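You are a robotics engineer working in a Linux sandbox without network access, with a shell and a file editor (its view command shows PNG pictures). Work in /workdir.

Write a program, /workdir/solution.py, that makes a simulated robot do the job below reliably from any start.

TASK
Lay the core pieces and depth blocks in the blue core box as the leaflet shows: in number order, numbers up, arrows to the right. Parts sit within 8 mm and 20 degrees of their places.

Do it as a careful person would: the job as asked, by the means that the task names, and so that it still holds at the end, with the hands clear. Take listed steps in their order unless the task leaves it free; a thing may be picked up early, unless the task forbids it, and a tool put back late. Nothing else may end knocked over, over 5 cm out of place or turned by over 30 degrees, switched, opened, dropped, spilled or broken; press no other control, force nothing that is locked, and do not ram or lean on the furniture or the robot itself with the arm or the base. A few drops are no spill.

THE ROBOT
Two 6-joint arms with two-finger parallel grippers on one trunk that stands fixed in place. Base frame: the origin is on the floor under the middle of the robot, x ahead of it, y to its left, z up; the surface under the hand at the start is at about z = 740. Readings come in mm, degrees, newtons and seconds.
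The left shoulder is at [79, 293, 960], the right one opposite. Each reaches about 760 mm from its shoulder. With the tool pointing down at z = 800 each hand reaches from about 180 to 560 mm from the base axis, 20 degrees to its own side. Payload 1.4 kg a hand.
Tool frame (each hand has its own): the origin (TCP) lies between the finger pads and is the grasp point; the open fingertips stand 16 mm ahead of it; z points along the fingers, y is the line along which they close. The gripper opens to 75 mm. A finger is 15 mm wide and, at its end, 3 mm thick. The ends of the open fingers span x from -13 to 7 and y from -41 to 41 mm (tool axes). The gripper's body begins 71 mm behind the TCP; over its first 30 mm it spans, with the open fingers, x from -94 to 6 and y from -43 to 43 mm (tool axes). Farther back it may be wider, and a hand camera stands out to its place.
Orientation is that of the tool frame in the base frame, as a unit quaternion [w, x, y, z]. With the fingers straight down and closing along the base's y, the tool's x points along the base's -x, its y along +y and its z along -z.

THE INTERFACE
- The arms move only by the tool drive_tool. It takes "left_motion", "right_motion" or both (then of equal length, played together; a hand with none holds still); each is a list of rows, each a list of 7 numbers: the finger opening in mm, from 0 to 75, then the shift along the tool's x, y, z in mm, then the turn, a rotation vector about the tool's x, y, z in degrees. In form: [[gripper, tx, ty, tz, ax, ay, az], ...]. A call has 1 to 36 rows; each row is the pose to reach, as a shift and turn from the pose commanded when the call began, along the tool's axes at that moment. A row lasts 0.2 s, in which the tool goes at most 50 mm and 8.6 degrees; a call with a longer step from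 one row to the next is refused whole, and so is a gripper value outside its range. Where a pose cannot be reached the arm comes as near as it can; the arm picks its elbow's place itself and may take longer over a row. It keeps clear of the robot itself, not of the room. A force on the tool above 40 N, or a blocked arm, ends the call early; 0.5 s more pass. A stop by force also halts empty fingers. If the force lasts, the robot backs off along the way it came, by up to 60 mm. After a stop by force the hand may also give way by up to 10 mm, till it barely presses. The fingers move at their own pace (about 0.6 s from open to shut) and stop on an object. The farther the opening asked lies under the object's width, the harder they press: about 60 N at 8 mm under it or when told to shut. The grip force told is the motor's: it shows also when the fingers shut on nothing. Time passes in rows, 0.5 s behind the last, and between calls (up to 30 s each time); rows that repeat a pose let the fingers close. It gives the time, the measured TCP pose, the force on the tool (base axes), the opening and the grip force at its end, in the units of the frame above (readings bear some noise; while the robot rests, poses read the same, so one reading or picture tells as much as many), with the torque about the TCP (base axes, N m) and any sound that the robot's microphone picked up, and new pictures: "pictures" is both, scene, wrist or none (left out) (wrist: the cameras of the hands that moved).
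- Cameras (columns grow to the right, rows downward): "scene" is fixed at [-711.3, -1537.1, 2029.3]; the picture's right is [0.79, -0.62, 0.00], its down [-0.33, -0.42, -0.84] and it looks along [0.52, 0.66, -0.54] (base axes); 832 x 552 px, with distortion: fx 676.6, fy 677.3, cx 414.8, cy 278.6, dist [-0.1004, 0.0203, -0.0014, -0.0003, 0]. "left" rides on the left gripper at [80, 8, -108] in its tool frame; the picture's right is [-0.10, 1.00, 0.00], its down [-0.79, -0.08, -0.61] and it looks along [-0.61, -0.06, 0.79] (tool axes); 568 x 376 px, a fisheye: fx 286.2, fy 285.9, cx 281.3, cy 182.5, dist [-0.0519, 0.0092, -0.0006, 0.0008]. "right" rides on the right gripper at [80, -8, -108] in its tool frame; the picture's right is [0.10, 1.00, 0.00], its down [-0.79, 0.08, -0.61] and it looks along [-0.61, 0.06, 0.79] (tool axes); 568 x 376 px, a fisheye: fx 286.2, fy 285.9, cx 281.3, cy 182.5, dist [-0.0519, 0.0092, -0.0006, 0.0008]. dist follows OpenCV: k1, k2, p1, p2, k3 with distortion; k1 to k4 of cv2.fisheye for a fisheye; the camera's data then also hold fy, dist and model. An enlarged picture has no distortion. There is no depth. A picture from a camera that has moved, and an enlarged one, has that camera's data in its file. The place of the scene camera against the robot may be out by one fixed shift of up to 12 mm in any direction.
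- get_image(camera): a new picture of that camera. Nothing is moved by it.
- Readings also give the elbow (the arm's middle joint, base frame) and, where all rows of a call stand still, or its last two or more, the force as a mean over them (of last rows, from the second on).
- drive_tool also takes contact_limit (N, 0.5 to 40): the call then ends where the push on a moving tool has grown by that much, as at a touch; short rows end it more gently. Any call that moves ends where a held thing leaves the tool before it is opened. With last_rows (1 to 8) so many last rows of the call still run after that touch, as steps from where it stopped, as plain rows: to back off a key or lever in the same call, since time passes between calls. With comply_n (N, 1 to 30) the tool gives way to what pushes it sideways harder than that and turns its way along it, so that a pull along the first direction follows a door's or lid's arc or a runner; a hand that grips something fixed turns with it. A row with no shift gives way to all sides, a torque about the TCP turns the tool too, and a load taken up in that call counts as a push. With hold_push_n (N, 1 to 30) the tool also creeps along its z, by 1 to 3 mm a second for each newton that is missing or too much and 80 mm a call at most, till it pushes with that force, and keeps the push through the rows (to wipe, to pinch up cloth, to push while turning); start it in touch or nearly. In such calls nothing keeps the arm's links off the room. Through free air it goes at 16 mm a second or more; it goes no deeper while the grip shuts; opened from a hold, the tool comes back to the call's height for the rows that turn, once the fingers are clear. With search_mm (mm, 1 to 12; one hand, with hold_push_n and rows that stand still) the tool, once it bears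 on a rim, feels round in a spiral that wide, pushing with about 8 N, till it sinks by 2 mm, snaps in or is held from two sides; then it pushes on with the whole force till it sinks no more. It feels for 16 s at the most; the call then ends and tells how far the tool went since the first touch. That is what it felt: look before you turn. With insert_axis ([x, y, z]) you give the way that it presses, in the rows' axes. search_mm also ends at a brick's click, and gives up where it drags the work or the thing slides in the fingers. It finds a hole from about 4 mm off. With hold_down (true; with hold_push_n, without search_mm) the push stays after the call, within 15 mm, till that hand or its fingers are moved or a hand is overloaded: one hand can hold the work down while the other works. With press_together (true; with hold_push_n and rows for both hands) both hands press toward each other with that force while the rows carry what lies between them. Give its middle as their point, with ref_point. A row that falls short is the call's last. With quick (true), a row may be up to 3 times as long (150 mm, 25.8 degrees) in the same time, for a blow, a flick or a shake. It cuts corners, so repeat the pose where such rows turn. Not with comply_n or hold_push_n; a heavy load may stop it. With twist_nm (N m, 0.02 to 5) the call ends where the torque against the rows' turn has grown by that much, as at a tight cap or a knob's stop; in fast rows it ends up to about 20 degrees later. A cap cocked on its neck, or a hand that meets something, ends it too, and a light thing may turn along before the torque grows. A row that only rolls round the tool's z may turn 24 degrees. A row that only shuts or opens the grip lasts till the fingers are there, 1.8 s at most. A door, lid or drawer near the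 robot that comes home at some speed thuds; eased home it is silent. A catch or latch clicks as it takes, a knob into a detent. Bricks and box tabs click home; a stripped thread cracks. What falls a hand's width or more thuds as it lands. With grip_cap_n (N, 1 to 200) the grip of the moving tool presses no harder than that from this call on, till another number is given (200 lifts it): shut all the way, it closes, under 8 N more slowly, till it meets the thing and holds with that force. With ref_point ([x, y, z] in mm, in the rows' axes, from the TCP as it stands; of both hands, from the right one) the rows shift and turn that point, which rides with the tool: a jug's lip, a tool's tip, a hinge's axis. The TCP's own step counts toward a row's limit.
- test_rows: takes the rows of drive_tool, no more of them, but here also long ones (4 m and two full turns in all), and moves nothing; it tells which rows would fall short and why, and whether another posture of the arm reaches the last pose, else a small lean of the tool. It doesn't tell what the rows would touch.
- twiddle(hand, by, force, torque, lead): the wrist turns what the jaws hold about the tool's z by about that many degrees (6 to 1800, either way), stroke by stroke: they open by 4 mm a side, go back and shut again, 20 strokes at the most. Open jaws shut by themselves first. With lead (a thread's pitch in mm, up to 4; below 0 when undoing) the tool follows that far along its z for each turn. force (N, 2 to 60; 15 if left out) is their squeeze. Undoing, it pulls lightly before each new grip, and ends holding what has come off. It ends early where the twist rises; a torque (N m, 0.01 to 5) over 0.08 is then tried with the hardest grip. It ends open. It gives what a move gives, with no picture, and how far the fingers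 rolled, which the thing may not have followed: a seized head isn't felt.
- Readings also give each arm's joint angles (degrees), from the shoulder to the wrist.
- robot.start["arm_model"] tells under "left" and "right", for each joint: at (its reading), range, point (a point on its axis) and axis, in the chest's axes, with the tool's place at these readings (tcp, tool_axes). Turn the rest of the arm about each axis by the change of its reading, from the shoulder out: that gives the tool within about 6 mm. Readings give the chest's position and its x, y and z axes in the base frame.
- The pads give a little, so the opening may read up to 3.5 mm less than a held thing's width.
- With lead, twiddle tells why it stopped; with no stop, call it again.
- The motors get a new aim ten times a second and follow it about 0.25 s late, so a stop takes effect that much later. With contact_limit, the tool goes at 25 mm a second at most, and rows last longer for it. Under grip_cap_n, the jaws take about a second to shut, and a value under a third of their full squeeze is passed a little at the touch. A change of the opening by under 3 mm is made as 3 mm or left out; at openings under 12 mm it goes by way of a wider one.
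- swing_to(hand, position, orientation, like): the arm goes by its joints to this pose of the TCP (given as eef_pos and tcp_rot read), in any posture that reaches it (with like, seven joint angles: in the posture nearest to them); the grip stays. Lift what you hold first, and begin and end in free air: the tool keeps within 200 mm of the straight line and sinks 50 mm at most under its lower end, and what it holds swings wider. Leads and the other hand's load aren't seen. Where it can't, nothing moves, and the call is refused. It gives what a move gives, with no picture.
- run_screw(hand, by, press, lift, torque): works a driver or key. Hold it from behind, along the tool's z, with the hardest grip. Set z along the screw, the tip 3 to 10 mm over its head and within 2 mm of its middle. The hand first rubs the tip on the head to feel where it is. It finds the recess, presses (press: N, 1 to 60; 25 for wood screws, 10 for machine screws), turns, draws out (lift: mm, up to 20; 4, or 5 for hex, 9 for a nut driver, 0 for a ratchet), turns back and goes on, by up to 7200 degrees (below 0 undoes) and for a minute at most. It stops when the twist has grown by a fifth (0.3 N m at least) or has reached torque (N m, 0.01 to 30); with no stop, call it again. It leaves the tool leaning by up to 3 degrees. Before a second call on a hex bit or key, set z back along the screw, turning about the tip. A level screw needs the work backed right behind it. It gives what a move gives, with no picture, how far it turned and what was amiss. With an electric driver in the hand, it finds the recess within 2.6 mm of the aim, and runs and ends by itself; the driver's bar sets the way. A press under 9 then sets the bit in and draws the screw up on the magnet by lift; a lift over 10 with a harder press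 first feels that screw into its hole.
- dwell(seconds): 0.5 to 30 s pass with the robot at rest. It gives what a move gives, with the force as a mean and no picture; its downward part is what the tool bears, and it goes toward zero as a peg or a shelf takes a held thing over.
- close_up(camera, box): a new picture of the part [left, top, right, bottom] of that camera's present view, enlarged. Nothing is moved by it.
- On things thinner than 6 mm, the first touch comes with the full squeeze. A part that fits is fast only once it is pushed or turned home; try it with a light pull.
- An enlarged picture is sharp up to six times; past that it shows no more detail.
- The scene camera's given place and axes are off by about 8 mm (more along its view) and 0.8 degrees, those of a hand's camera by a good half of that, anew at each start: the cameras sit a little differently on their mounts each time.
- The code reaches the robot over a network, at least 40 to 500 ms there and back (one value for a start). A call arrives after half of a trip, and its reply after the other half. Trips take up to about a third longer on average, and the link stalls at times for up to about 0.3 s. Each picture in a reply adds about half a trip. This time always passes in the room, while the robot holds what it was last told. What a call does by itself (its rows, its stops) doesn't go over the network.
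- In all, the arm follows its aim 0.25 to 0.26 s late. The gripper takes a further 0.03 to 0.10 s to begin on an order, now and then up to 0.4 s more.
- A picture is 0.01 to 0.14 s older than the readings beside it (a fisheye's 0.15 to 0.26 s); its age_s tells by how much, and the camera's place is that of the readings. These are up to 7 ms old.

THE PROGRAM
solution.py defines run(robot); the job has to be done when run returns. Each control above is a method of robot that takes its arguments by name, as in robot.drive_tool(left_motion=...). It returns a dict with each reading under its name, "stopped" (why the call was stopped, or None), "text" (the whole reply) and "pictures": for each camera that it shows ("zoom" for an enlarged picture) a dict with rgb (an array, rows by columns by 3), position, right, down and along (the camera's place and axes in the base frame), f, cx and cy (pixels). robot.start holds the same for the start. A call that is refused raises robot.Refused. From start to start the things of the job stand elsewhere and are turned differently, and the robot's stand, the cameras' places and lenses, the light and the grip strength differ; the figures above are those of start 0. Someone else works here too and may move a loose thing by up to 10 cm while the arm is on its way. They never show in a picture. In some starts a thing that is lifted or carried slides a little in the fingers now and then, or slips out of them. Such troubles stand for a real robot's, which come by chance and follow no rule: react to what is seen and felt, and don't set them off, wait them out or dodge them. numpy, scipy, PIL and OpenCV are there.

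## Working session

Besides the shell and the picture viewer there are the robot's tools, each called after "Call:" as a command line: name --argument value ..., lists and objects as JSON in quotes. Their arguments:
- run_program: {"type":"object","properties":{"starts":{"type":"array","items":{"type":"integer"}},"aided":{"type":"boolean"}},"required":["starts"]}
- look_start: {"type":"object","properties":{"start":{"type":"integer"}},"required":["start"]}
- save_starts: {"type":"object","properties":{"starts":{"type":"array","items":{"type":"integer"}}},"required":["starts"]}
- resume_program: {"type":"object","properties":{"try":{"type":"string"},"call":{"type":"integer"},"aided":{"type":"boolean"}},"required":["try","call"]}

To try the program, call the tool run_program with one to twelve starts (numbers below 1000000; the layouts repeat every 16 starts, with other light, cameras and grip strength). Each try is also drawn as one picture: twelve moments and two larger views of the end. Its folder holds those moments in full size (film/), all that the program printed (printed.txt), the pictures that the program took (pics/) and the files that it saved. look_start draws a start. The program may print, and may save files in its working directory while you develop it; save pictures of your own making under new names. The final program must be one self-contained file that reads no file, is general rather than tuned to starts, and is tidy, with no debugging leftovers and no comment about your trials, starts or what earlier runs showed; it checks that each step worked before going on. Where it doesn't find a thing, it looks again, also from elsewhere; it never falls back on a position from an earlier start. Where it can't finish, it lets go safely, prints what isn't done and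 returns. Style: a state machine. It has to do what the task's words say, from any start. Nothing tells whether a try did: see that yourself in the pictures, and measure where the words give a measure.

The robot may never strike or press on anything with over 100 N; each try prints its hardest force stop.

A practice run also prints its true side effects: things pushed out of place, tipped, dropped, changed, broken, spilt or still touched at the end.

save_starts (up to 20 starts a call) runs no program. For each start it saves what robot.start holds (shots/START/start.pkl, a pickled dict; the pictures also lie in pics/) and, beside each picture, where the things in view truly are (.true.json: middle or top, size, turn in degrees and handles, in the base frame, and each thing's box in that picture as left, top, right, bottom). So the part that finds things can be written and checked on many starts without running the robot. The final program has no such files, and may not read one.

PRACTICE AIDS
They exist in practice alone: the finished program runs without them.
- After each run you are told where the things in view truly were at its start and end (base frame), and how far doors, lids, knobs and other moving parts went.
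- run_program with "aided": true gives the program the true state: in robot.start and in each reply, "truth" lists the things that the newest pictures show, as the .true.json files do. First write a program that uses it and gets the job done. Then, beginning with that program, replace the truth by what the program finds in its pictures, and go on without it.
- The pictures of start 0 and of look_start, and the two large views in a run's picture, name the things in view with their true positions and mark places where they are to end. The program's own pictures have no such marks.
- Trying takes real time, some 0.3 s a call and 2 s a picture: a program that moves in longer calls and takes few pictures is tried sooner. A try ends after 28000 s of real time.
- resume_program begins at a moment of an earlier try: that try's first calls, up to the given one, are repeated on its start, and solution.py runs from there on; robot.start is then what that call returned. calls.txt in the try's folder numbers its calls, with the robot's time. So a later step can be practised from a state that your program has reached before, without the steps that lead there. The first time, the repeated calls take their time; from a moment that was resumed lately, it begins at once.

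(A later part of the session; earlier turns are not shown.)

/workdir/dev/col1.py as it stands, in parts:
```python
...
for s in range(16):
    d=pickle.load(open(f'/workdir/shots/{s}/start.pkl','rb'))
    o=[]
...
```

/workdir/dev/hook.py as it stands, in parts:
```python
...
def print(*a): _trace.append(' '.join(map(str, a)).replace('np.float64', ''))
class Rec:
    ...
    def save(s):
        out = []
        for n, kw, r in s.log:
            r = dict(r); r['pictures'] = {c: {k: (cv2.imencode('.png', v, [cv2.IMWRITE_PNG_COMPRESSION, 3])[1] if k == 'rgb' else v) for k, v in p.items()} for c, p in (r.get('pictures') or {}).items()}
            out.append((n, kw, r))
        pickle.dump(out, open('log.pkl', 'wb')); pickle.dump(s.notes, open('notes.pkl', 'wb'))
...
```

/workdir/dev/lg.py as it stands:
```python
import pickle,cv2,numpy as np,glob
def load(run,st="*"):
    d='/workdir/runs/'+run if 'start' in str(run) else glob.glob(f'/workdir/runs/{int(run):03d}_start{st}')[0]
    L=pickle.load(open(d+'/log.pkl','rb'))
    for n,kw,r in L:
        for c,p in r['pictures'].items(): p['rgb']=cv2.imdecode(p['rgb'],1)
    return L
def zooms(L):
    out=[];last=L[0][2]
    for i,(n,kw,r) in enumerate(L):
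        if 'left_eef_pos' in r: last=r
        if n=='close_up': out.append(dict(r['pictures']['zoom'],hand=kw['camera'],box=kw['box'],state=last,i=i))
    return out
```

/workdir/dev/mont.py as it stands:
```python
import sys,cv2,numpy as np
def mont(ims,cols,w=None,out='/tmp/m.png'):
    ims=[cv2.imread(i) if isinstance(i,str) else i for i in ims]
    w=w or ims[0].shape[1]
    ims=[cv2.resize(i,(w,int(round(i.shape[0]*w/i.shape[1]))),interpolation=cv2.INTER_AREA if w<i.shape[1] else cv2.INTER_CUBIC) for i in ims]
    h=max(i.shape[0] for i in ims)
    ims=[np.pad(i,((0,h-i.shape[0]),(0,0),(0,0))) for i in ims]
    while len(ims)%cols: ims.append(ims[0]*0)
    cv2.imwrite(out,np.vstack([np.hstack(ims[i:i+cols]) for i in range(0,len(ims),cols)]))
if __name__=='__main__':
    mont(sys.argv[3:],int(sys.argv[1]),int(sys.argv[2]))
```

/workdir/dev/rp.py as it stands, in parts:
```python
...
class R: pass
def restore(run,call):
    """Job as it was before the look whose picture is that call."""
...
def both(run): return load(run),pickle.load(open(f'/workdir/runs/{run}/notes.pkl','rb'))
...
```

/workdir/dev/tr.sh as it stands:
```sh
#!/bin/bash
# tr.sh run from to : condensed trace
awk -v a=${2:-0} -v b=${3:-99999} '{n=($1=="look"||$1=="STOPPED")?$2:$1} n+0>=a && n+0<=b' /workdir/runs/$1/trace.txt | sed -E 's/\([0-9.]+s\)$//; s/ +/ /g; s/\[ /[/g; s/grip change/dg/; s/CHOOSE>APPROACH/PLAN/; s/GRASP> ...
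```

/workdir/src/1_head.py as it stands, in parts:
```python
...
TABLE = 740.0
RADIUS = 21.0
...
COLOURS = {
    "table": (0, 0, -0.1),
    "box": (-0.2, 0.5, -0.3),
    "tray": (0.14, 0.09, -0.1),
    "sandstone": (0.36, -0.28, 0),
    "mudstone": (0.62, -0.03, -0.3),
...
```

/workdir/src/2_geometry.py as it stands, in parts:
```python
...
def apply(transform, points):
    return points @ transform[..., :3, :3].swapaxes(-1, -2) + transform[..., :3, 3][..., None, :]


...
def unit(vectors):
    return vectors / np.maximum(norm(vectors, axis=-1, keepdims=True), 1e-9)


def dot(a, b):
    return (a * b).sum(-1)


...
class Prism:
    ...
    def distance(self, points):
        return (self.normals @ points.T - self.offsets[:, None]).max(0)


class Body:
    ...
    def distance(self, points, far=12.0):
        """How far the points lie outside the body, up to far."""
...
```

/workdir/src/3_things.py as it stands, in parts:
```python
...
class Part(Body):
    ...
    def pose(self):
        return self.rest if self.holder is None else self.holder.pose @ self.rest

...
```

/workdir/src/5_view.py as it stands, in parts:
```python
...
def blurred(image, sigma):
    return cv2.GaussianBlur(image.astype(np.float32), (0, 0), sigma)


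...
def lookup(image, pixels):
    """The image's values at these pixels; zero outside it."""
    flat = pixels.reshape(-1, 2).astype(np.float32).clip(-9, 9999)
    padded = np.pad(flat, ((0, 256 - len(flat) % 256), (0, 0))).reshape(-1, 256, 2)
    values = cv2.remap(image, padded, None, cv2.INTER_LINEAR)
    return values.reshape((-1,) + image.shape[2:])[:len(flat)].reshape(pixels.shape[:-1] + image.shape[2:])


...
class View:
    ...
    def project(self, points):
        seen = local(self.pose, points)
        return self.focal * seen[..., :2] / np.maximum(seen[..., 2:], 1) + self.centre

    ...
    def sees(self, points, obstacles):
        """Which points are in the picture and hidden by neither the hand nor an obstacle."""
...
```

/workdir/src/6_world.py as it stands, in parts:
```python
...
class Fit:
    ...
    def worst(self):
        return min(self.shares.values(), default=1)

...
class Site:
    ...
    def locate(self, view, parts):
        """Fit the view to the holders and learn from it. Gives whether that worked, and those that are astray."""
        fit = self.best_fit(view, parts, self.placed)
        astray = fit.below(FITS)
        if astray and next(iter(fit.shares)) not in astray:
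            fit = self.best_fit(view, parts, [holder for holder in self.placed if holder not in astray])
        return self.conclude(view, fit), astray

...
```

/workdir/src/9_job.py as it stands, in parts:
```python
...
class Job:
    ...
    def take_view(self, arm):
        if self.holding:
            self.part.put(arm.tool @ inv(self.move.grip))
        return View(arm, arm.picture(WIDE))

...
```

```bash
cd /workdir; W=170 dev/tr.sh 014_start25 25 66; W=170 dev/tr.sh 014_start27 25 58; cd dev; python rp.py 014_start25 37 61 284 329 | cut -c1-200; cp /tmp/m.png /tmp/m1.png; python rp.py 014_start27 41 | cut -c1-200; python -c "
from mont import *
mont(['/tmp/m1.png'],1,1100,'/tmp/m1.png')"
```

```text
 look 26 right [0.83, 0.84] [0. -0.4 0.7] 0.7s 10:[438.7 -334.8 765. ] y-90 r-1 p0; 11:[234.7 -335.8 765. ] y90 r-0 p0
26 SURVEY>CHOOSE 
 look 28 right [0.97, 0.81] [-0.3 1.8 -0.7] 2.7s NOT SEEN
 look 30 right [0.83] [-0.8 0.7 -0.3] 0.2s NOT SEEN
 look 32 right [0.97, 0.87] [-0.5 1.4 -0.3] 0.2s NOT SEEN
 look 34 right [0.89, 0.82] [0.3 0.1 -0.5] 0.3s NOT SEEN
 look 37 left [0.93, 0.74] [0.3 -0.6 -0.5] 1.5s NOT SEEN
 look 40 right [0.92, 0.74] [0.8 0.3 0.5] 0.3s 12.4:[305.1 -333. 765.1] y-89 r0 p0
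40 SEARCH>CHOOSE 
 look 42 right [0.97, 0.81] [0.1 1.1 -0.4] 2.6s NOT SEEN
 look 44 right [0.93] [-0.6 1.4 -0.1] 0.2s NOT SEEN
 look 46 right [0.97, 0.88] [-0.4 0.7 -0.4] 0.2s NOT SEEN
 look 48 right [0.9, 0.82] [0.4 -0.1 -0.3] 0.3s NOT SEEN
 look 51 left [0.94, 0.81] [0.3 -0.8 -0.7] 1.5s NOT SEEN
 look 54 right [0.94, 0.79] [0.6 0.2 0.2] 0.3s NOT SEEN
 look 56 right [0.92] [-0.8 0.3 -0.4] 0.1s NOT SEEN
 look 58 right [0.89, 0.8] [-0.3 0.9 -0.1] 0.4s NOT SEEN
 look 61 left [0.96, 0.89] [0.4 -0.2 -1.2] 1.5s NOT SEEN
 look 63 left [0.88, 0.95] [0.7 -0.1 0.1] 0.4s 9:[234.9 222.4 765.1] y90 r-0 p-0
63 SEARCH>CHOOSE 
63 PLAN 12.0:[302.7 222. 765.1] y-90 r-0 p1 | left cost 0.0 HOME -> [410. 100. 769.] r0  [-0. -0.] -> [-0. 1.] 
 look 27 left [0.96] [0.2 -0.3 -0.2] 0.2s NOT SEEN
 look 29 left [0.92] [-0.6 -0.1 -0.2] 0.2s NOT SEEN
 look 33 right [0.96] [-0.7 0. -0.1] 0.2s NOT SEEN
 look 37 left [0.97, 0.8] [-0.6 1.1 0.7] 1.5s NOT SEEN
 look 39 left [0.9, 0.76] [0.8 0. 0.1] 0.2s NOT SEEN
 look 41 left [0.95] [-1.3 -0. -0.3] 8.2s NOT SEEN
 look 43 left [0.88, 0.83] [0.9 0.6 0.1] 0.4s 9:[238.4 313.4 765.1] y90 r-0 p0
43 SEARCH>CHOOSE 
43 PLAN 12.0:[306.3 312.5 765.1] y-90 r-0 p0 | left cost 0.0 HOME -> [429. 192. 769.] r0  [-0. 0.] -> [0. 0.] 
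 look 45 left [0.86, 0.92] [-0. -0.3 0.4] 0.4s DOUBT 12.7
47 GRASP gap 40.9 dg [0.1 0. -0.1 -0.2 0. -0. ] F [0.6, 0.7, -0.5] 
49 CARRY gap 40.9 dg [-0.5 0.1 0.2 -0.4 -0.4 -0.2] berth [7.7 7.7] 
51 LOWER miss [0.9 0.1 0.3 0.1 0.1 0.1] F [3.4, -2.3, 2.5] 
 look 54 left [0.94, 0.9] [-0.7 -0.6 -0.1] 0.2s 12.0:[428.3 188. 769.5] y-90 r-1 p0
54 REL 12.0:[428.3 188. 769.5] y-90 r-1 p0 off [2.3 -0.7 0.2 -0.8 -0.4 0.4] 
56 SEARCH>CHOOSE 
56 PLAN 1:[370.2 -241.8 765.1] y-90 r1 p0 | right cost 3.8 relay -> [289. -78. 769.] r0  [-0. 0.] -> [-1. 0.] 
37 False doubt [] 1.6s 
61 False doubt [] 1.6s 12.0:[302.8 222.3 765.1] y-90 r-0 p0; 2:[438.6 338.9 765.1] y90 r-0 p0; 6:[370.8 222.7 765. ] y-90 r-0 p-0; 12:[438.9 223.  765. ] y-90 r-1 p0
284 True doubt ['12.7'] 0.4s 2:[416.3 -23.2 769.4] y-88 r1 p-0; 3:[ 421.1 -101.6  769.4] y-88 r-0 p-0; 7:[ 351.8 -107.3  769.5] y-87 r-0 p-0; 8:[ 355.4 -186.2  769.5] y-87 r-0 p0; 9:[275.7  68.9 769.4
329 True doubt ['12.4'] 0.4s 3:[ 420.8 -103.   769.3] y-88 r-0 p-0; 4:[ 422.8 -177.4  769.3] y-88 r-0 p0; 6:[346.5  -6.1 769.3] y-88 r1 p-0; 7:[ 351.8 -108.4  769.4] y-87 r0 p-0; 8:[ 355.4 -187.5  769
41 False doubt [] 8.8s 
```

View /tmp/m1.png

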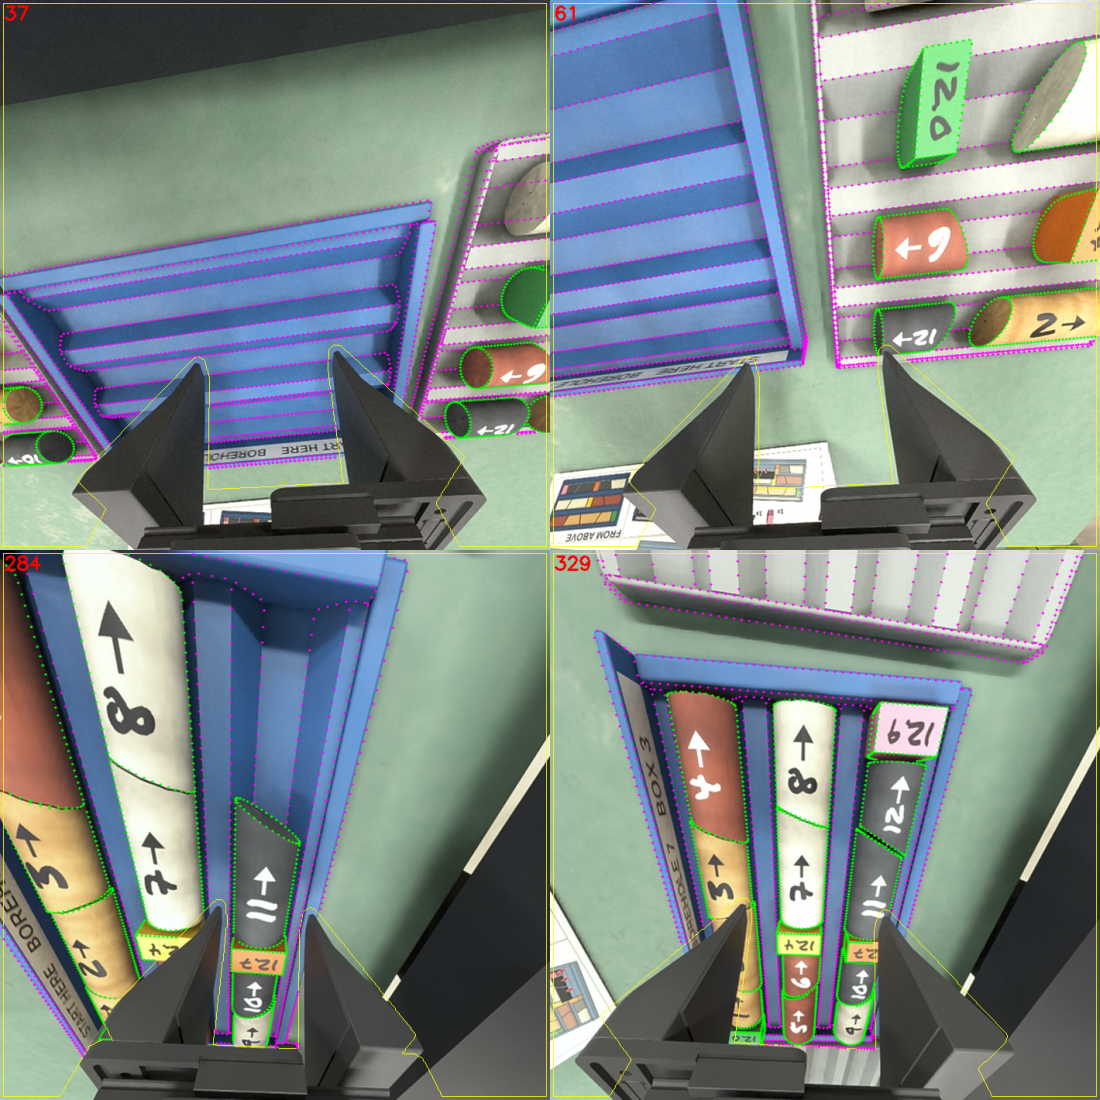

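```bash
cd /workdir/dev; cat > c1.py <<'E'
# gather labelled colour samples from runs
from rp import *
out={}
def shades_of(rgb):
    logs = np.log(blurred(rgb, 1.2) + 8)
    shades = np.stack([logs[..., 0] - logs[..., 1], logs[..., 2] - logs[..., 1], logs.mean(-1)], -1)
    samples = shades[::4, ::4][shades[::4, ::4, 2] > 4.2]
    table = np.array([-0.16, -0.15, 4.85])
    for radius in (0.1, 0.08, 0.05, 0.05, 0.04):
        near = norm(samples[:, :2] - table[:2], axis=1) < radius
        if near.sum() > 50: table = np.median(samples[near], 0)
    return shades,table,near.mean()
names=list(COLOURS);rng=np.random.default_rng(0)
try: out=pickle.load(open('col.pkl','rb'))
except Exception: pass
for name in sys.argv[1:]:
    run=both(name);rows=[]
    for n in run[1][4::5]:
        c=n[0];job,arm,w=restore(run,c);v=job.take_view(arm)
        if not job.site.locate(v,job.parts)[0]: continue
        sh,tb,share=shades_of(v.rgb);known=[p for p in job.parts if p.pose is not None and not p.guessed];obs=job.site.found+known
        def add(P,label,k):
            if not len(P): return
            px=v.project(P);px=px[rng.permutation(len(px))[:k]];s=lookup(sh,px);l=v.labels[px[:,1].round().astype(int),px[:,0].round().astype(int)]
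            rows.append(np.c_[s,np.tile(tb,(len(s),1)),np.full(len(s),names.index(label)),l,np.full(len(s),arm.side=='right'),np.full(len(s),c),np.full(len(s),share)])
        for p in known:
            if p.holder is None or p is w or norm(p.pose[:3,3]-v.eye)>330: continue
            P=apply(p.pose,p.surface);A=p.areas@p.pose[:3,:3].T;f=dot(unit(A),unit(v.eye-P))
            S=p.surface;ink=(abs(S[:,0])<23)&(abs(S[:,1])<13)&(S[:,2]>10) if not p.is_block else (S[:,2]>22.5)&(abs(S[:,0])<6.5)&(abs(S[:,1])<15.5)
            P=P[(f>rng.uniform(0.25,1,len(f)))&~ink]
            if len(P): P=P[v.sees(P,[o for o in obs if o is not p])]
            add(P,p.material,40)
        for h in job.site.found:
            ch=rng.choice(h.channels,200);dy=rng.uniform(-33,33,200);z=h.seat-RADIUS+np.clip(abs(dy)-12,0,14.1)
            P=apply(h.pose,np.c_[rng.uniform(-1,1,200)*(h.half_length-4),ch+dy,z+.5]);P=P[v.sees(P,obs)];add(P,h.colour,60)
        P=np.c_[rng.uniform(200,560,300),rng.uniform(-520,520,300),np.full(300,TABLE+.5)];P=P[np.all([h.distance(P,20.)>12 for h in job.site.found],0)];P=P[v.sees(P,obs)];add(P,'table',60)
    out[name]=np.vstack(rows).astype(np.float32);R=out[name]
    for side in (0,1):
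        r=R[R[:,8]==side]
        print(name,side,np.median(r[:,3:6],0).round(2).tolist(),' '.join('%s %.0f'%(m[:4],100*np.mean(r[r[:,6]==i,7]==i)) for i,m in enumerate(names) if (r[:,6]==i).any()),flush=True)
pickle.dump(out,open('col.pkl','wb'))
E
timeout 570 python c1.py 011_start0 011_start7 012_start6 013_start17 013_start18 013_start20 014_start21 014_start24 014_start25 014_start26 014_start27 014_start28 2>&1 | python -c "
import sys,re
for l in sys.stdin: print(re.sub(r'(\.\d\d)\d+',r'\1',l),end='')"
```

```text
011_start0 0 [-0.15, -0.15, 4.98] tabl 86 box 100 tray 91 sand 97 muds 100 lime 98 shal 100 gree 100 yell 94 oran 100
011_start0 1 [-0.12, -0.15, 5.01] tabl 84 box 96 tray 93 sand 97 muds 98 lime 84 shal 99 gree 100 yell 81 oran 100 pink 98
011_start7 0 [-0.15, -0.15, 4.98] tabl 88 box 98 tray 92 sand 100 muds 99 lime 95 shal 100 gree 98 yell 100 oran 94
011_start7 1 [-0.10, -0.18, 4.98] tabl 89 box 98 tray 93 sand 100 muds 93 lime 91 shal 100 gree 100 yell 92 pink 97
012_start6 0 [-0.11, -0.18, 4.94] tabl 63 box 98 tray 92 sand 97 muds 100 lime 98 shal 100 gree 100 yell 93 oran 92
012_start6 1 [-0.10, -0.17, 4.88] tabl 68 box 94 tray 86 sand 98 muds 93 lime 88 shal 100 gree 100 yell 100 oran 83 pink 100
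013_start17 0 [-0.14, -0.15, 4.96] tabl 99 box 95 tray 95 sand 100 muds 99 lime 90 shal 100 gree 94 yell 100 oran 100
013_start17 1 [-0.11, -0.14, 4.82] tabl 93 box 96 tray 95 sand 100 muds 100 lime 91 shal 100 gree 100 pink 100
013_start18 0 [-0.17, -0.15, 5.05] tabl 84 box 98 tray 93 sand 99 muds 98 lime 98 shal 100 gree 97 yell 100 oran 100
013_start18 1 [-0.12, -0.15, 4.86] tabl 88 box 99 tray 95 sand 100 muds 98 lime 83 shal 100 pink 100
013_start20 0 [-0.15, -0.12, 5.0] tabl 100 box 99 tray 95 sand 100 muds 98 lime 85 shal 100 gree 100 yell 100 oran 67
013_start20 1 [-0.15, -0.15, 5.01] tabl 97 box 92 tray 95 sand 100 muds 97 lime 90 shal 100 yell 89 pink 100
014_start21 0 [-0.10, -0.15, 4.92] tabl 98 box 99 tray 88 sand 100 muds 98 lime 100 shal 95 gree 100 yell 100 oran 100
014_start21 1 [-0.18, -0.10, 4.94] tabl 100 box 97 tray 94 sand 100 muds 98 lime 97 shal 96 gree 100 yell 97 pink 100
014_start24 0 [-0.17, -0.15, 4.92] tabl 78 box 98 tray 89 sand 99 muds 98 lime 96 shal 100 gree 100 yell 100 oran 85
014_start24 1 [-0.12, -0.15, 4.98] tabl 82 box 97 tray 94 sand 100 muds 92 lime 93 shal 100 gree 100 yell 100 oran 100 pink 97
014_start25 0 [-0.14, -0.15, 5.0] tabl 98 box 98 tray 95 sand 100 muds 93 lime 80 shal 99 gree 100 yell 100 oran 70
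014_start25 1 [-0.15, -0.14, 5.09] tabl 98 box 98 tray 87 sand 100 muds 98 lime 86 shal 99 gree 100 yell 59 oran 0 pink 93
014_start26 0 [-0.11, -0.15, 5.03] tabl 98 box 99 tray 74 sand 96 muds 98 lime 95 shal 95 gree 100 oran 82
014_start26 1 [-0.14, -0.17, 4.90] tabl 95 box 95 tray 80 sand 100 muds 99 lime 89 shal 97 yell 100 oran 88 pink 100
014_start27 0 [-0.14, -0.14, 5.09] tabl 100 box 98 tray 93 sand 100 muds 99 lime 64 shal 100 gree 100 yell 100 oran 48
014_start27 1 [-0.10, -0.15, 5.0] tabl 97 box 84 tray 97 sand 100 muds 98 lime 92 shal 97 yell 48 oran 88 pink 87
014_start28 0 [-0.12, -0.12, 4.92] tabl 99 box 98 tray 95 sand 98 muds 100 lime 96 shal 100 gree 100 oran 100
014_start28 1 [-0.12, -0.10, 4.94] tabl 98 box 99 tray 92 sand 100 muds 99 lime 80 shal 99 gree 89 yell 100 oran 100 pink 100
```

Call:
save_starts --starts '[100,101,102,103,104,105,106,107,108,109,110,111,112,113,114,115,116,117,118,119]'

```text
shots/100: start.pkl, pics/000_scene.true.json, pics/000_right.true.json, pics/000_left.true.json
shots/101: start.pkl, pics/000_scene.true.json, pics/000_right.true.json, pics/000_left.true.json
shots/102: start.pkl, pics/000_scene.true.json, pics/000_right.true.json, pics/000_left.true.json
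shots/103: start.pkl, pics/000_scene.true.json, pics/000_right.true.json, pics/000_left.true.json
shots/104: start.pkl, pics/000_scene.true.json, pics/000_right.true.json, pics/000_left.true.json
shots/105: start.pkl, pics/000_scene.true.json, pics/000_right.true.json, pics/000_left.true.json
shots/106: start.pkl, pics/000_scene.true.json, pics/000_right.true.json, pics/000_left.true.json
shots/107: start.pkl, pics/000_scene.true.json, pics/000_right.true.json, pics/000_left.true.json
shots/108: start.pkl, pics/000_scene.true.json, pics/000_right.true.json, pics/000_left.true.json
shots/109: start.pkl, pics/000_scene.true.json, pics/000_right.true.json, pics/000_left.true.json
shots/110: start.pkl, pics/000_scene.true.json, pics/000_right.true.json, pics/000_left.true.json
shots/111: start.pkl, pics/000_scene.true.json, pics/000_right.true.json, pics/000_left.true.json
shots/112: start.pkl, pics/000_scene.true.json, pics/000_right.true.json, pics/000_left.true.json
shots/113: start.pkl, pics/000_scene.true.json, pics/000_right.true.json, pics/000_left.true.json
shots/114: start.pkl, pics/000_scene.true.json, pics/000_right.true.json, pics/000_left.true.json
shots/115: start.pkl, pics/000_scene.true.json, pics/000_right.true.json, pics/000_left.true.json
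shots/116: start.pkl, pics/000_scene.true.json, pics/000_right.true.json, pics/000_left.true.json
shots/117: start.pkl, pics/000_scene.true.json, pics/000_right.true.json, pics/000_left.true.json
shots/118: start.pkl, pics/000_scene.true.json, pics/000_right.true.json, pics/000_left.true.json
shots/119: start.pkl, pics/000_scene.true.json, pics/000_right.true.json, pics/000_left.true.json
```

```bash
cd /workdir/dev; python - <<'E'
from dv import *
import matplotlib
E
python - <<'E'
from dv import *
out=pickle.load(open('col.pkl','rb'));R=np.vstack(list(out.values()));names=list(COLOURS)
PAL=[(90,160,90),(200,80,0),(150,150,150),(60,170,230),(40,40,170),(255,255,255),(160,60,160),(0,255,0),(0,255,255),(0,120,255),(200,100,255)]
rel=R[:,:3]-R[:,3:6];ims=[]
def plot(x,y,xr,yr,lab):
    im=np.zeros((600,600,3),np.uint8)
    for k in np.random.default_rng(0).permutation(len(R))[:60000]:
        u=int((x[k]-xr[0])/(xr[1]-xr[0])*600);v=int(600-(y[k]-yr[0])/(yr[1]-yr[0])*600)
        if 0<=u<600 and 0<=v<600: im[v,u]=PAL[int(R[k,6])]
    cv2.putText(im,lab,(5,15),0,.5,(255,255,255));return im
ims=[plot(rel[:,0],rel[:,1],(-.7,1.1),(-1.2,.9),'r/g -.7..1.1, b/g -1.2...9'),plot(rel[:,0],R[:,2],(-.7,1.1),(3,5.7),'r/g, abs brightness 3..5.7'),plot(rel[:,1],R[:,2],(-1.2,.9),(3,5.7),'b/g, abs brightness')]
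mont(ims,3);print(len(R))
ims=[]
for s in range(100,120):
    st=pickle.load(open(f'/workdir/shots/{s}/start.pkl','rb'))
    ims+=[st['pictures'][c]['rgb'][:230,60:500,::-1] for c in('left','right')]
mont(ims,5,330,'/tmp/m1.png')
E
```

```text
41143Traceback (most recent call last):
  File "<stdin>", line 2, in <module>
ModuleNotFoundError: No module named 'matplotlib'
```

View /tmp/m.png

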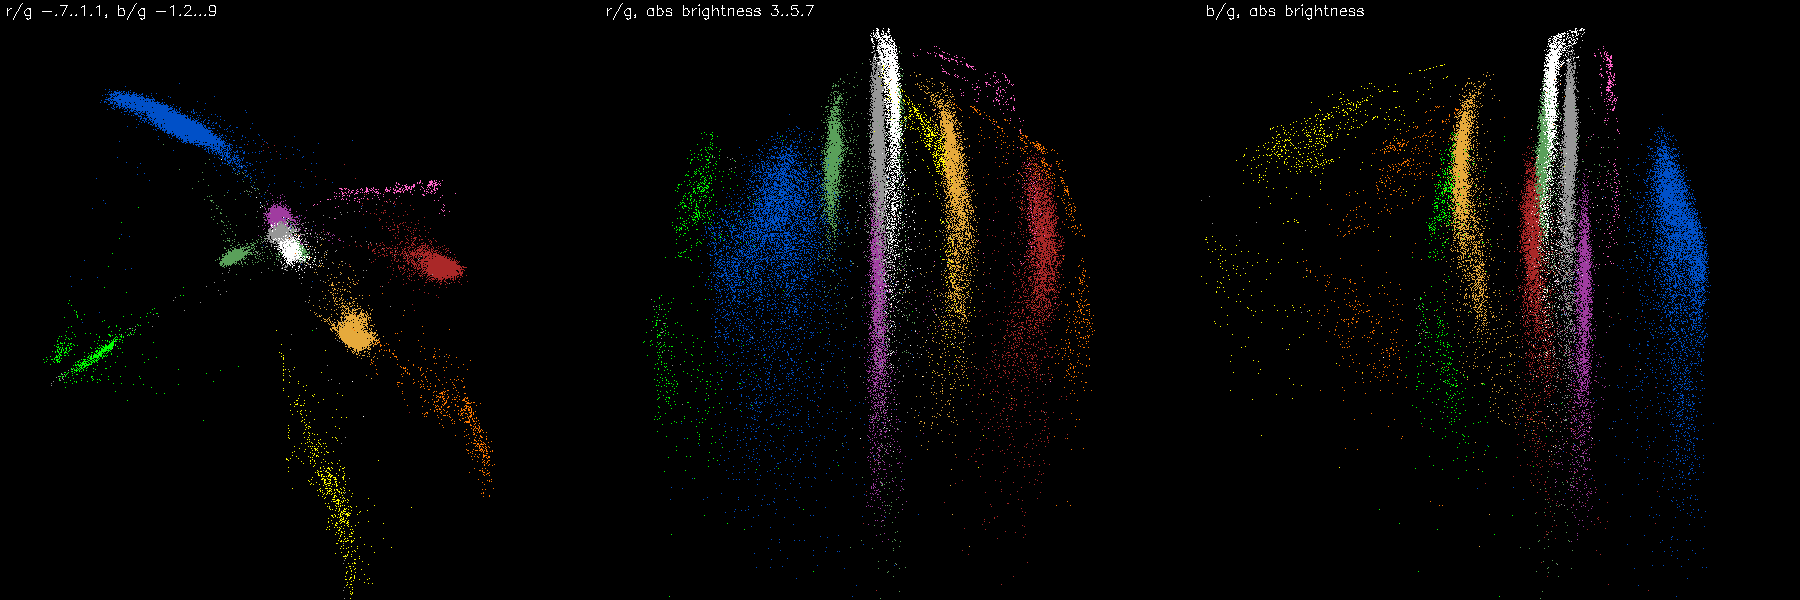

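View /tmp/m1.png

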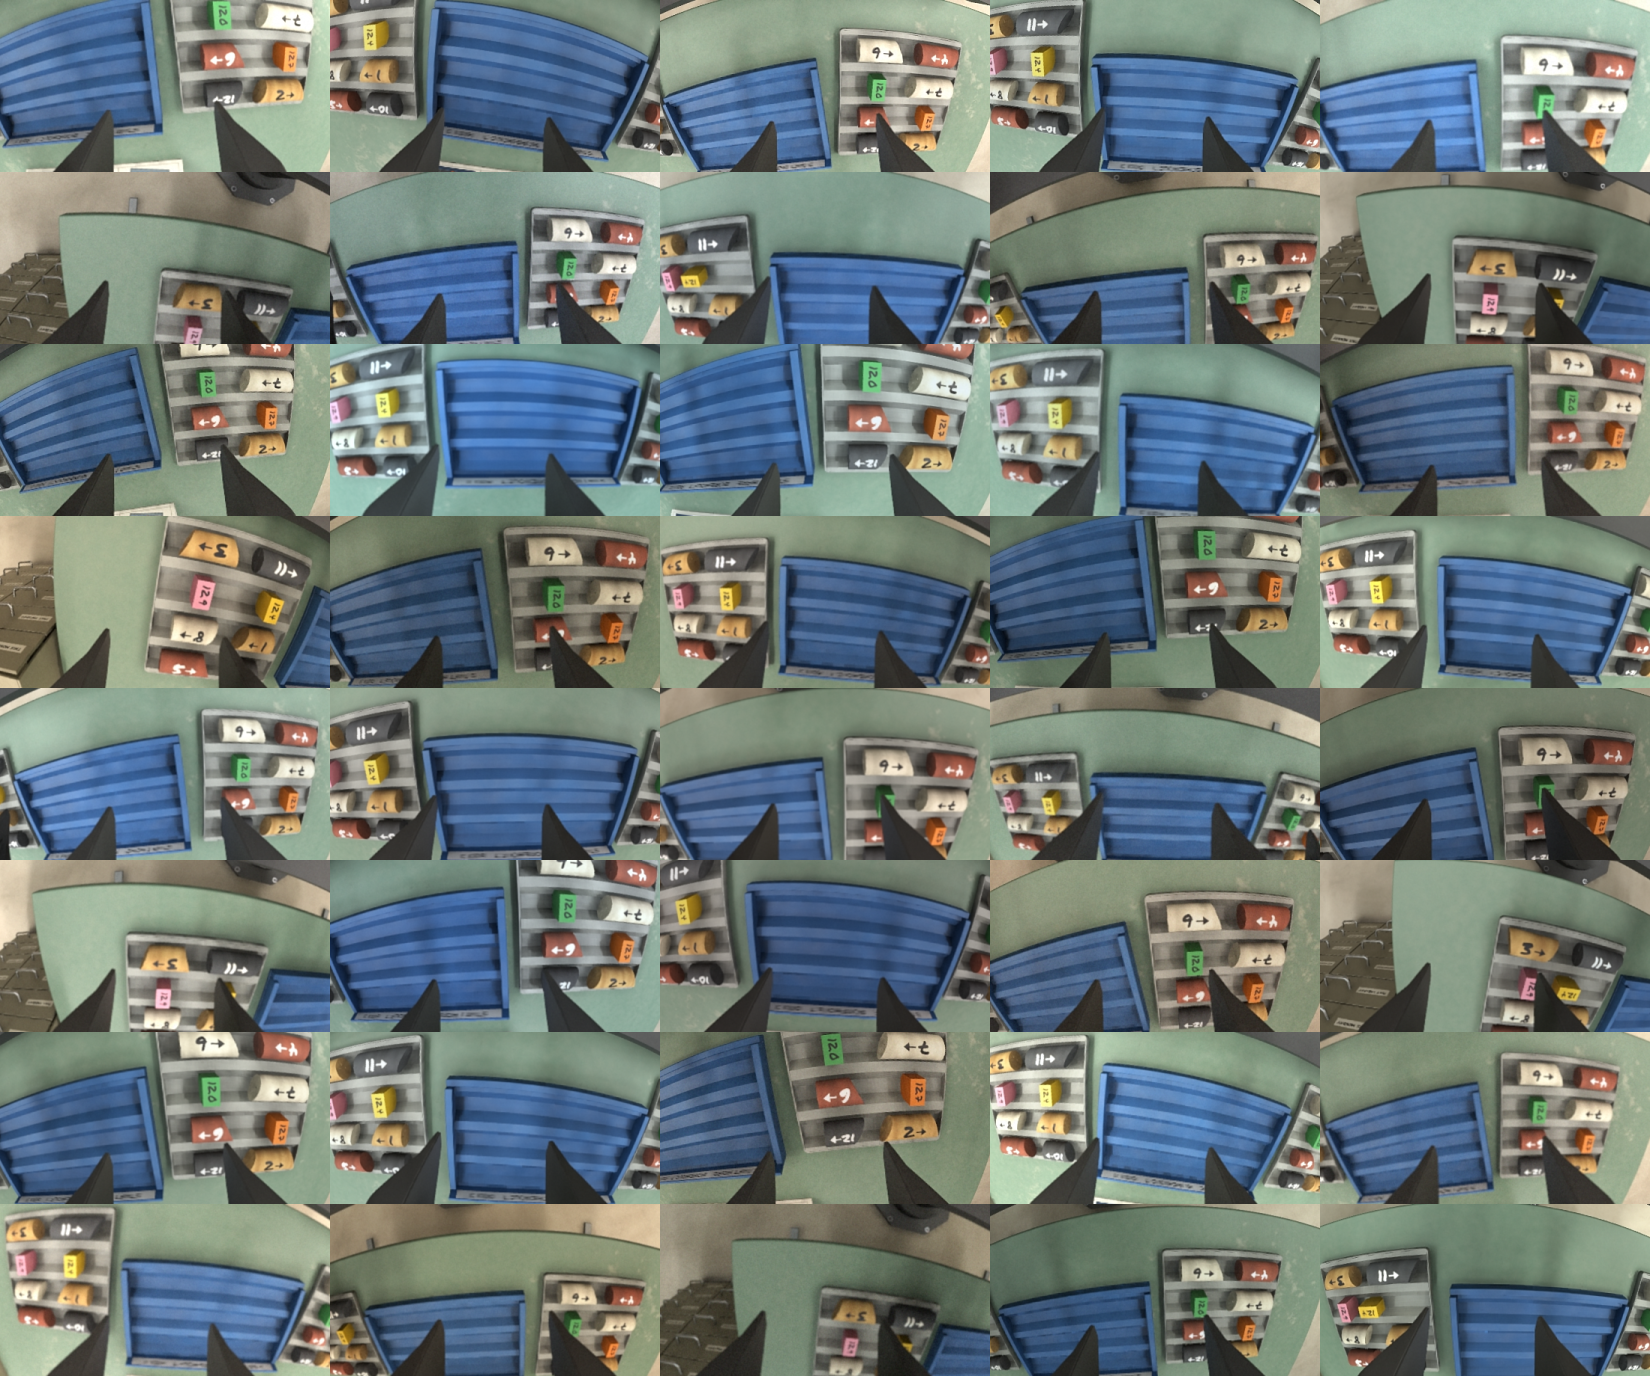

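```bash
cd /workdir/dev; cat > c2.py <<'E'
from dv import *
out=pickle.load(open('col.pkl','rb'));R=np.vstack(list(out.values()));names=list(COLOURS);y=R[:,6].astype(int)
def rgb(s):
    g=s[:,2]-(s[:,0]+s[:,1])/3;return np.exp(np.c_[g+s[:,0],g,g+s[:,1]])-8
def sh(v,knee,off,top):
    u=((v-knee)/(top-knee)).clip(0,.995);v=np.minimum(v,knee)+(top-knee)*-np.log(1-u);l=np.log(v+off);return np.c_[l[:,0]-l[:,1],l[:,2]-l[:,1],l.mean(1)]
V,T=rgb(R[:,:3]),rgb(R[:,3:6])
ok=~((y==0)&(R[:,7]!=0))
def ev(knee,off,top,w,show=False):
    rel=sh(V,knee,off,top)-sh(T,knee,off,top);C=np.array([np.median(rel[ok&(y==i)],0) for i in range(11)]);W=np.array([1,1,w])
    lab=(((rel[:,None]-C)*W)**2).sum(-1).argmin(1)
    acc=[np.mean(lab[ok&(y==i)]==i) for i in range(11)];worst=[];k=0
    for n,r in out.items():
        s=slice(k,k+len(r));k+=len(r)
        for side in(0,1):
            worst.append([np.mean(lab[s][m]==i) if (m:=(y[s]==i)&(r[:,8]==side)&ok[s]).sum()>5 else 1 for i in range(11)])
    print(knee,off,top,w,(np.array(acc)*100).round().astype(int),(np.min(worst,0)*100).round().astype(int))
    if show: print(dict(zip(names,C.astype(float).round(2).tolist())))
for knee,top in((254,999),(200,258),(170,258),(140,258),(170,266),(140,270),(100,270)):
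    for w in (.14,): ev(knee,8,top,w)
for w in(.05,.08,.11,.18): ev(170,8,258,w)
ev(170,2,258,.11);ev(170,8,258,.11,True)
E
python c2.py; python - <<'E'
from dv import *
o=[]
for s in list(range(16))+list(range(100,120)):
    st=pickle.load(open(f'/workdir/shots/{s}/start.pkl','rb'))
    for c in('left','right'):
        l=np.log(blurred(st['pictures'][c]['rgb'][:260,100:470],1.2)+8);sh=np.stack([l[...,0]-l[...,1],l[...,2]-l[...,1],l.mean(-1)],-1)[::3,::3].reshape(-1,3);sh=sh[sh[:,2]>4.2]
        g=sh[(sh[:,0]<-.05)&(sh[:,1]<-.02)&(sh[:,0]>-.36)&(sh[:,1]>-.35)]
        t=np.array([-.16,-.15,4.85])
        for r in(.1,.08,.05,.05,.04):
            n=norm(sh[:,:2]-t[:2],axis=1)<r
            if n.sum()>50:t=np.median(sh[n],0)
        o.append(np.r_[t,n.mean()])
o=np.array(o,float);np.set_printoptions(precision=2);print(np.percentile(o,[0,3,10,50,90,97,100],axis=0))
for s in list(range(100,120)):
    st=pickle.load(open(f'/workdir/shots/{s}/start.pkl','rb'));print(s,np.round(st['left_eef_pos']).astype(int),np.round(st['right_eef_pos']).astype(int),end=' | ')
E
```

```text
254 8 999 0.14 [100  98  86  99  98  91  99  99  91  85  97] [99 88 69 97 94 64 92 89 48  0 85]
200 8 258 0.14 [100  98  86  99  99  93  99  99  92  91  98] [99 88 69 97 95 73 92 89 52 48 92]
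170 8 258 0.14 [100  98  86  98  99  89  99  99  92  93  97] [98 88 70 95 95 75 92 89 59 52 89]
140 8 258 0.14 [100  98  84  97  99  84  99  98  94  96  94] [97 88 70 87 95 55 92 89 80 83 86]
170 8 266 0.14 [100  98  86  99  99  93  99  99  93  93  97] [98 88 70 97 95 72 92 89 76 48 89]
140 8 270 0.14 [100  98  85  98  99  89  99  98  94  94  96] [97 88 70 93 95 55 92 89 80 67 89]
100 8 270 0.14 [99 98 85 97 99 86 99 98 96 95 93] [98 89 70 92 94 55 95 83 85 50 85]
170 8 258 0.05 [100  98  93  98  98  92  97  99  92  93  97] [98 88 78 94 94 76 84 89 59 48 89]
170 8 258 0.08 [100  98  90  98  98  91  99  99  92  93  97] [98 88 76 94 94 76 92 89 59 48 89]
170 8 258 0.11 [100  98  88  98  99  91  99  99  92  93  97] [98 88 73 94 95 77 94 89 59 48 89]
170 8 258 0.18 [100  98  83  99  99  87  98  99  92  93  97] [98 89 68 95 95 68 88 89 59 52 89]
170 2 258 0.11 [100  98  88  99  99  91  99  99  91  93  97] [98 88 73 95 96 78 94 89 62 48 89]
170 8 258 0.11 [100  98  88  98  99  91  99  99  92  93  97] [98 88 73 94 95 77 94 89 59 48 89]
{'table': [-0.0, -0.0, 0.0], 'box': [-0.17, 0.47, -0.32], 'tray': [0.14, 0.09, 0.04], 'sandstone': [0.38, -0.28, -0.08], 'mudstone': [0.62, -0.03, -0.41], 'limestone': [0.19, 0.01, 0.29], 'shale': [0.13, 0.15, -0.62], 'green': [-0.42, -0.34, -0.26], 'yellow': [0.43, -0.87, 0.16], 'orange': [0.76, -0.53, -0.13], 'pink': [0.64, 0.25, 0.36]}
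[[-0.2  -0.22  4.74  0.  ]
 [-0.18 -0.2   4.76  0.23]
 [-0.17 -0.18  4.85  0.25]
 [-0.13 -0.15  4.97  0.35]
 [-0.09 -0.11  5.11  0.45]
 [-0.08 -0.08  5.16  0.49]
 [-0.06 -0.06  5.29  0.52]]
100 [354 176 963] [325 -82 963] | 101 [ 290  164 1008] [321 -93 963] | 102 [372 226 963] [ 284 -424  959] | 103 [ 308  129 1014] [320 -93 964] | 104 [262  80 993] [ 260 -465  962] | 105 [ 300  146 1014] [ 294 -159  992] | 106 [340 315 963] [273 -26 963] | 107 [ 282  179 1011] [ 292 -410  960] | 108 [305 136 963] [ 292 -161 1001] | 109 [343 198 963] [ 260  -86 1000] | 110 [ 307  131 1012] [320 -96 963] | 111 [308 129 963] [ 248 -113 1025] | 112 [312 120 963] [ 260 -463  962] | 113 [313 117 964] [ 315 -112  963] | 114 [324 314 963] [ 298 -399  960] | 115 [298 259 963] [267 -60 963] | 116 [358 249 963] [ 259  -90 1007] | 117 [ 292  162 1024] [ 312 -121 1004] | 118 [ 293  159 1024] [ 286 -426 1016] | 119 [ 286  171 1023] [ 310 -124  992] | 
```

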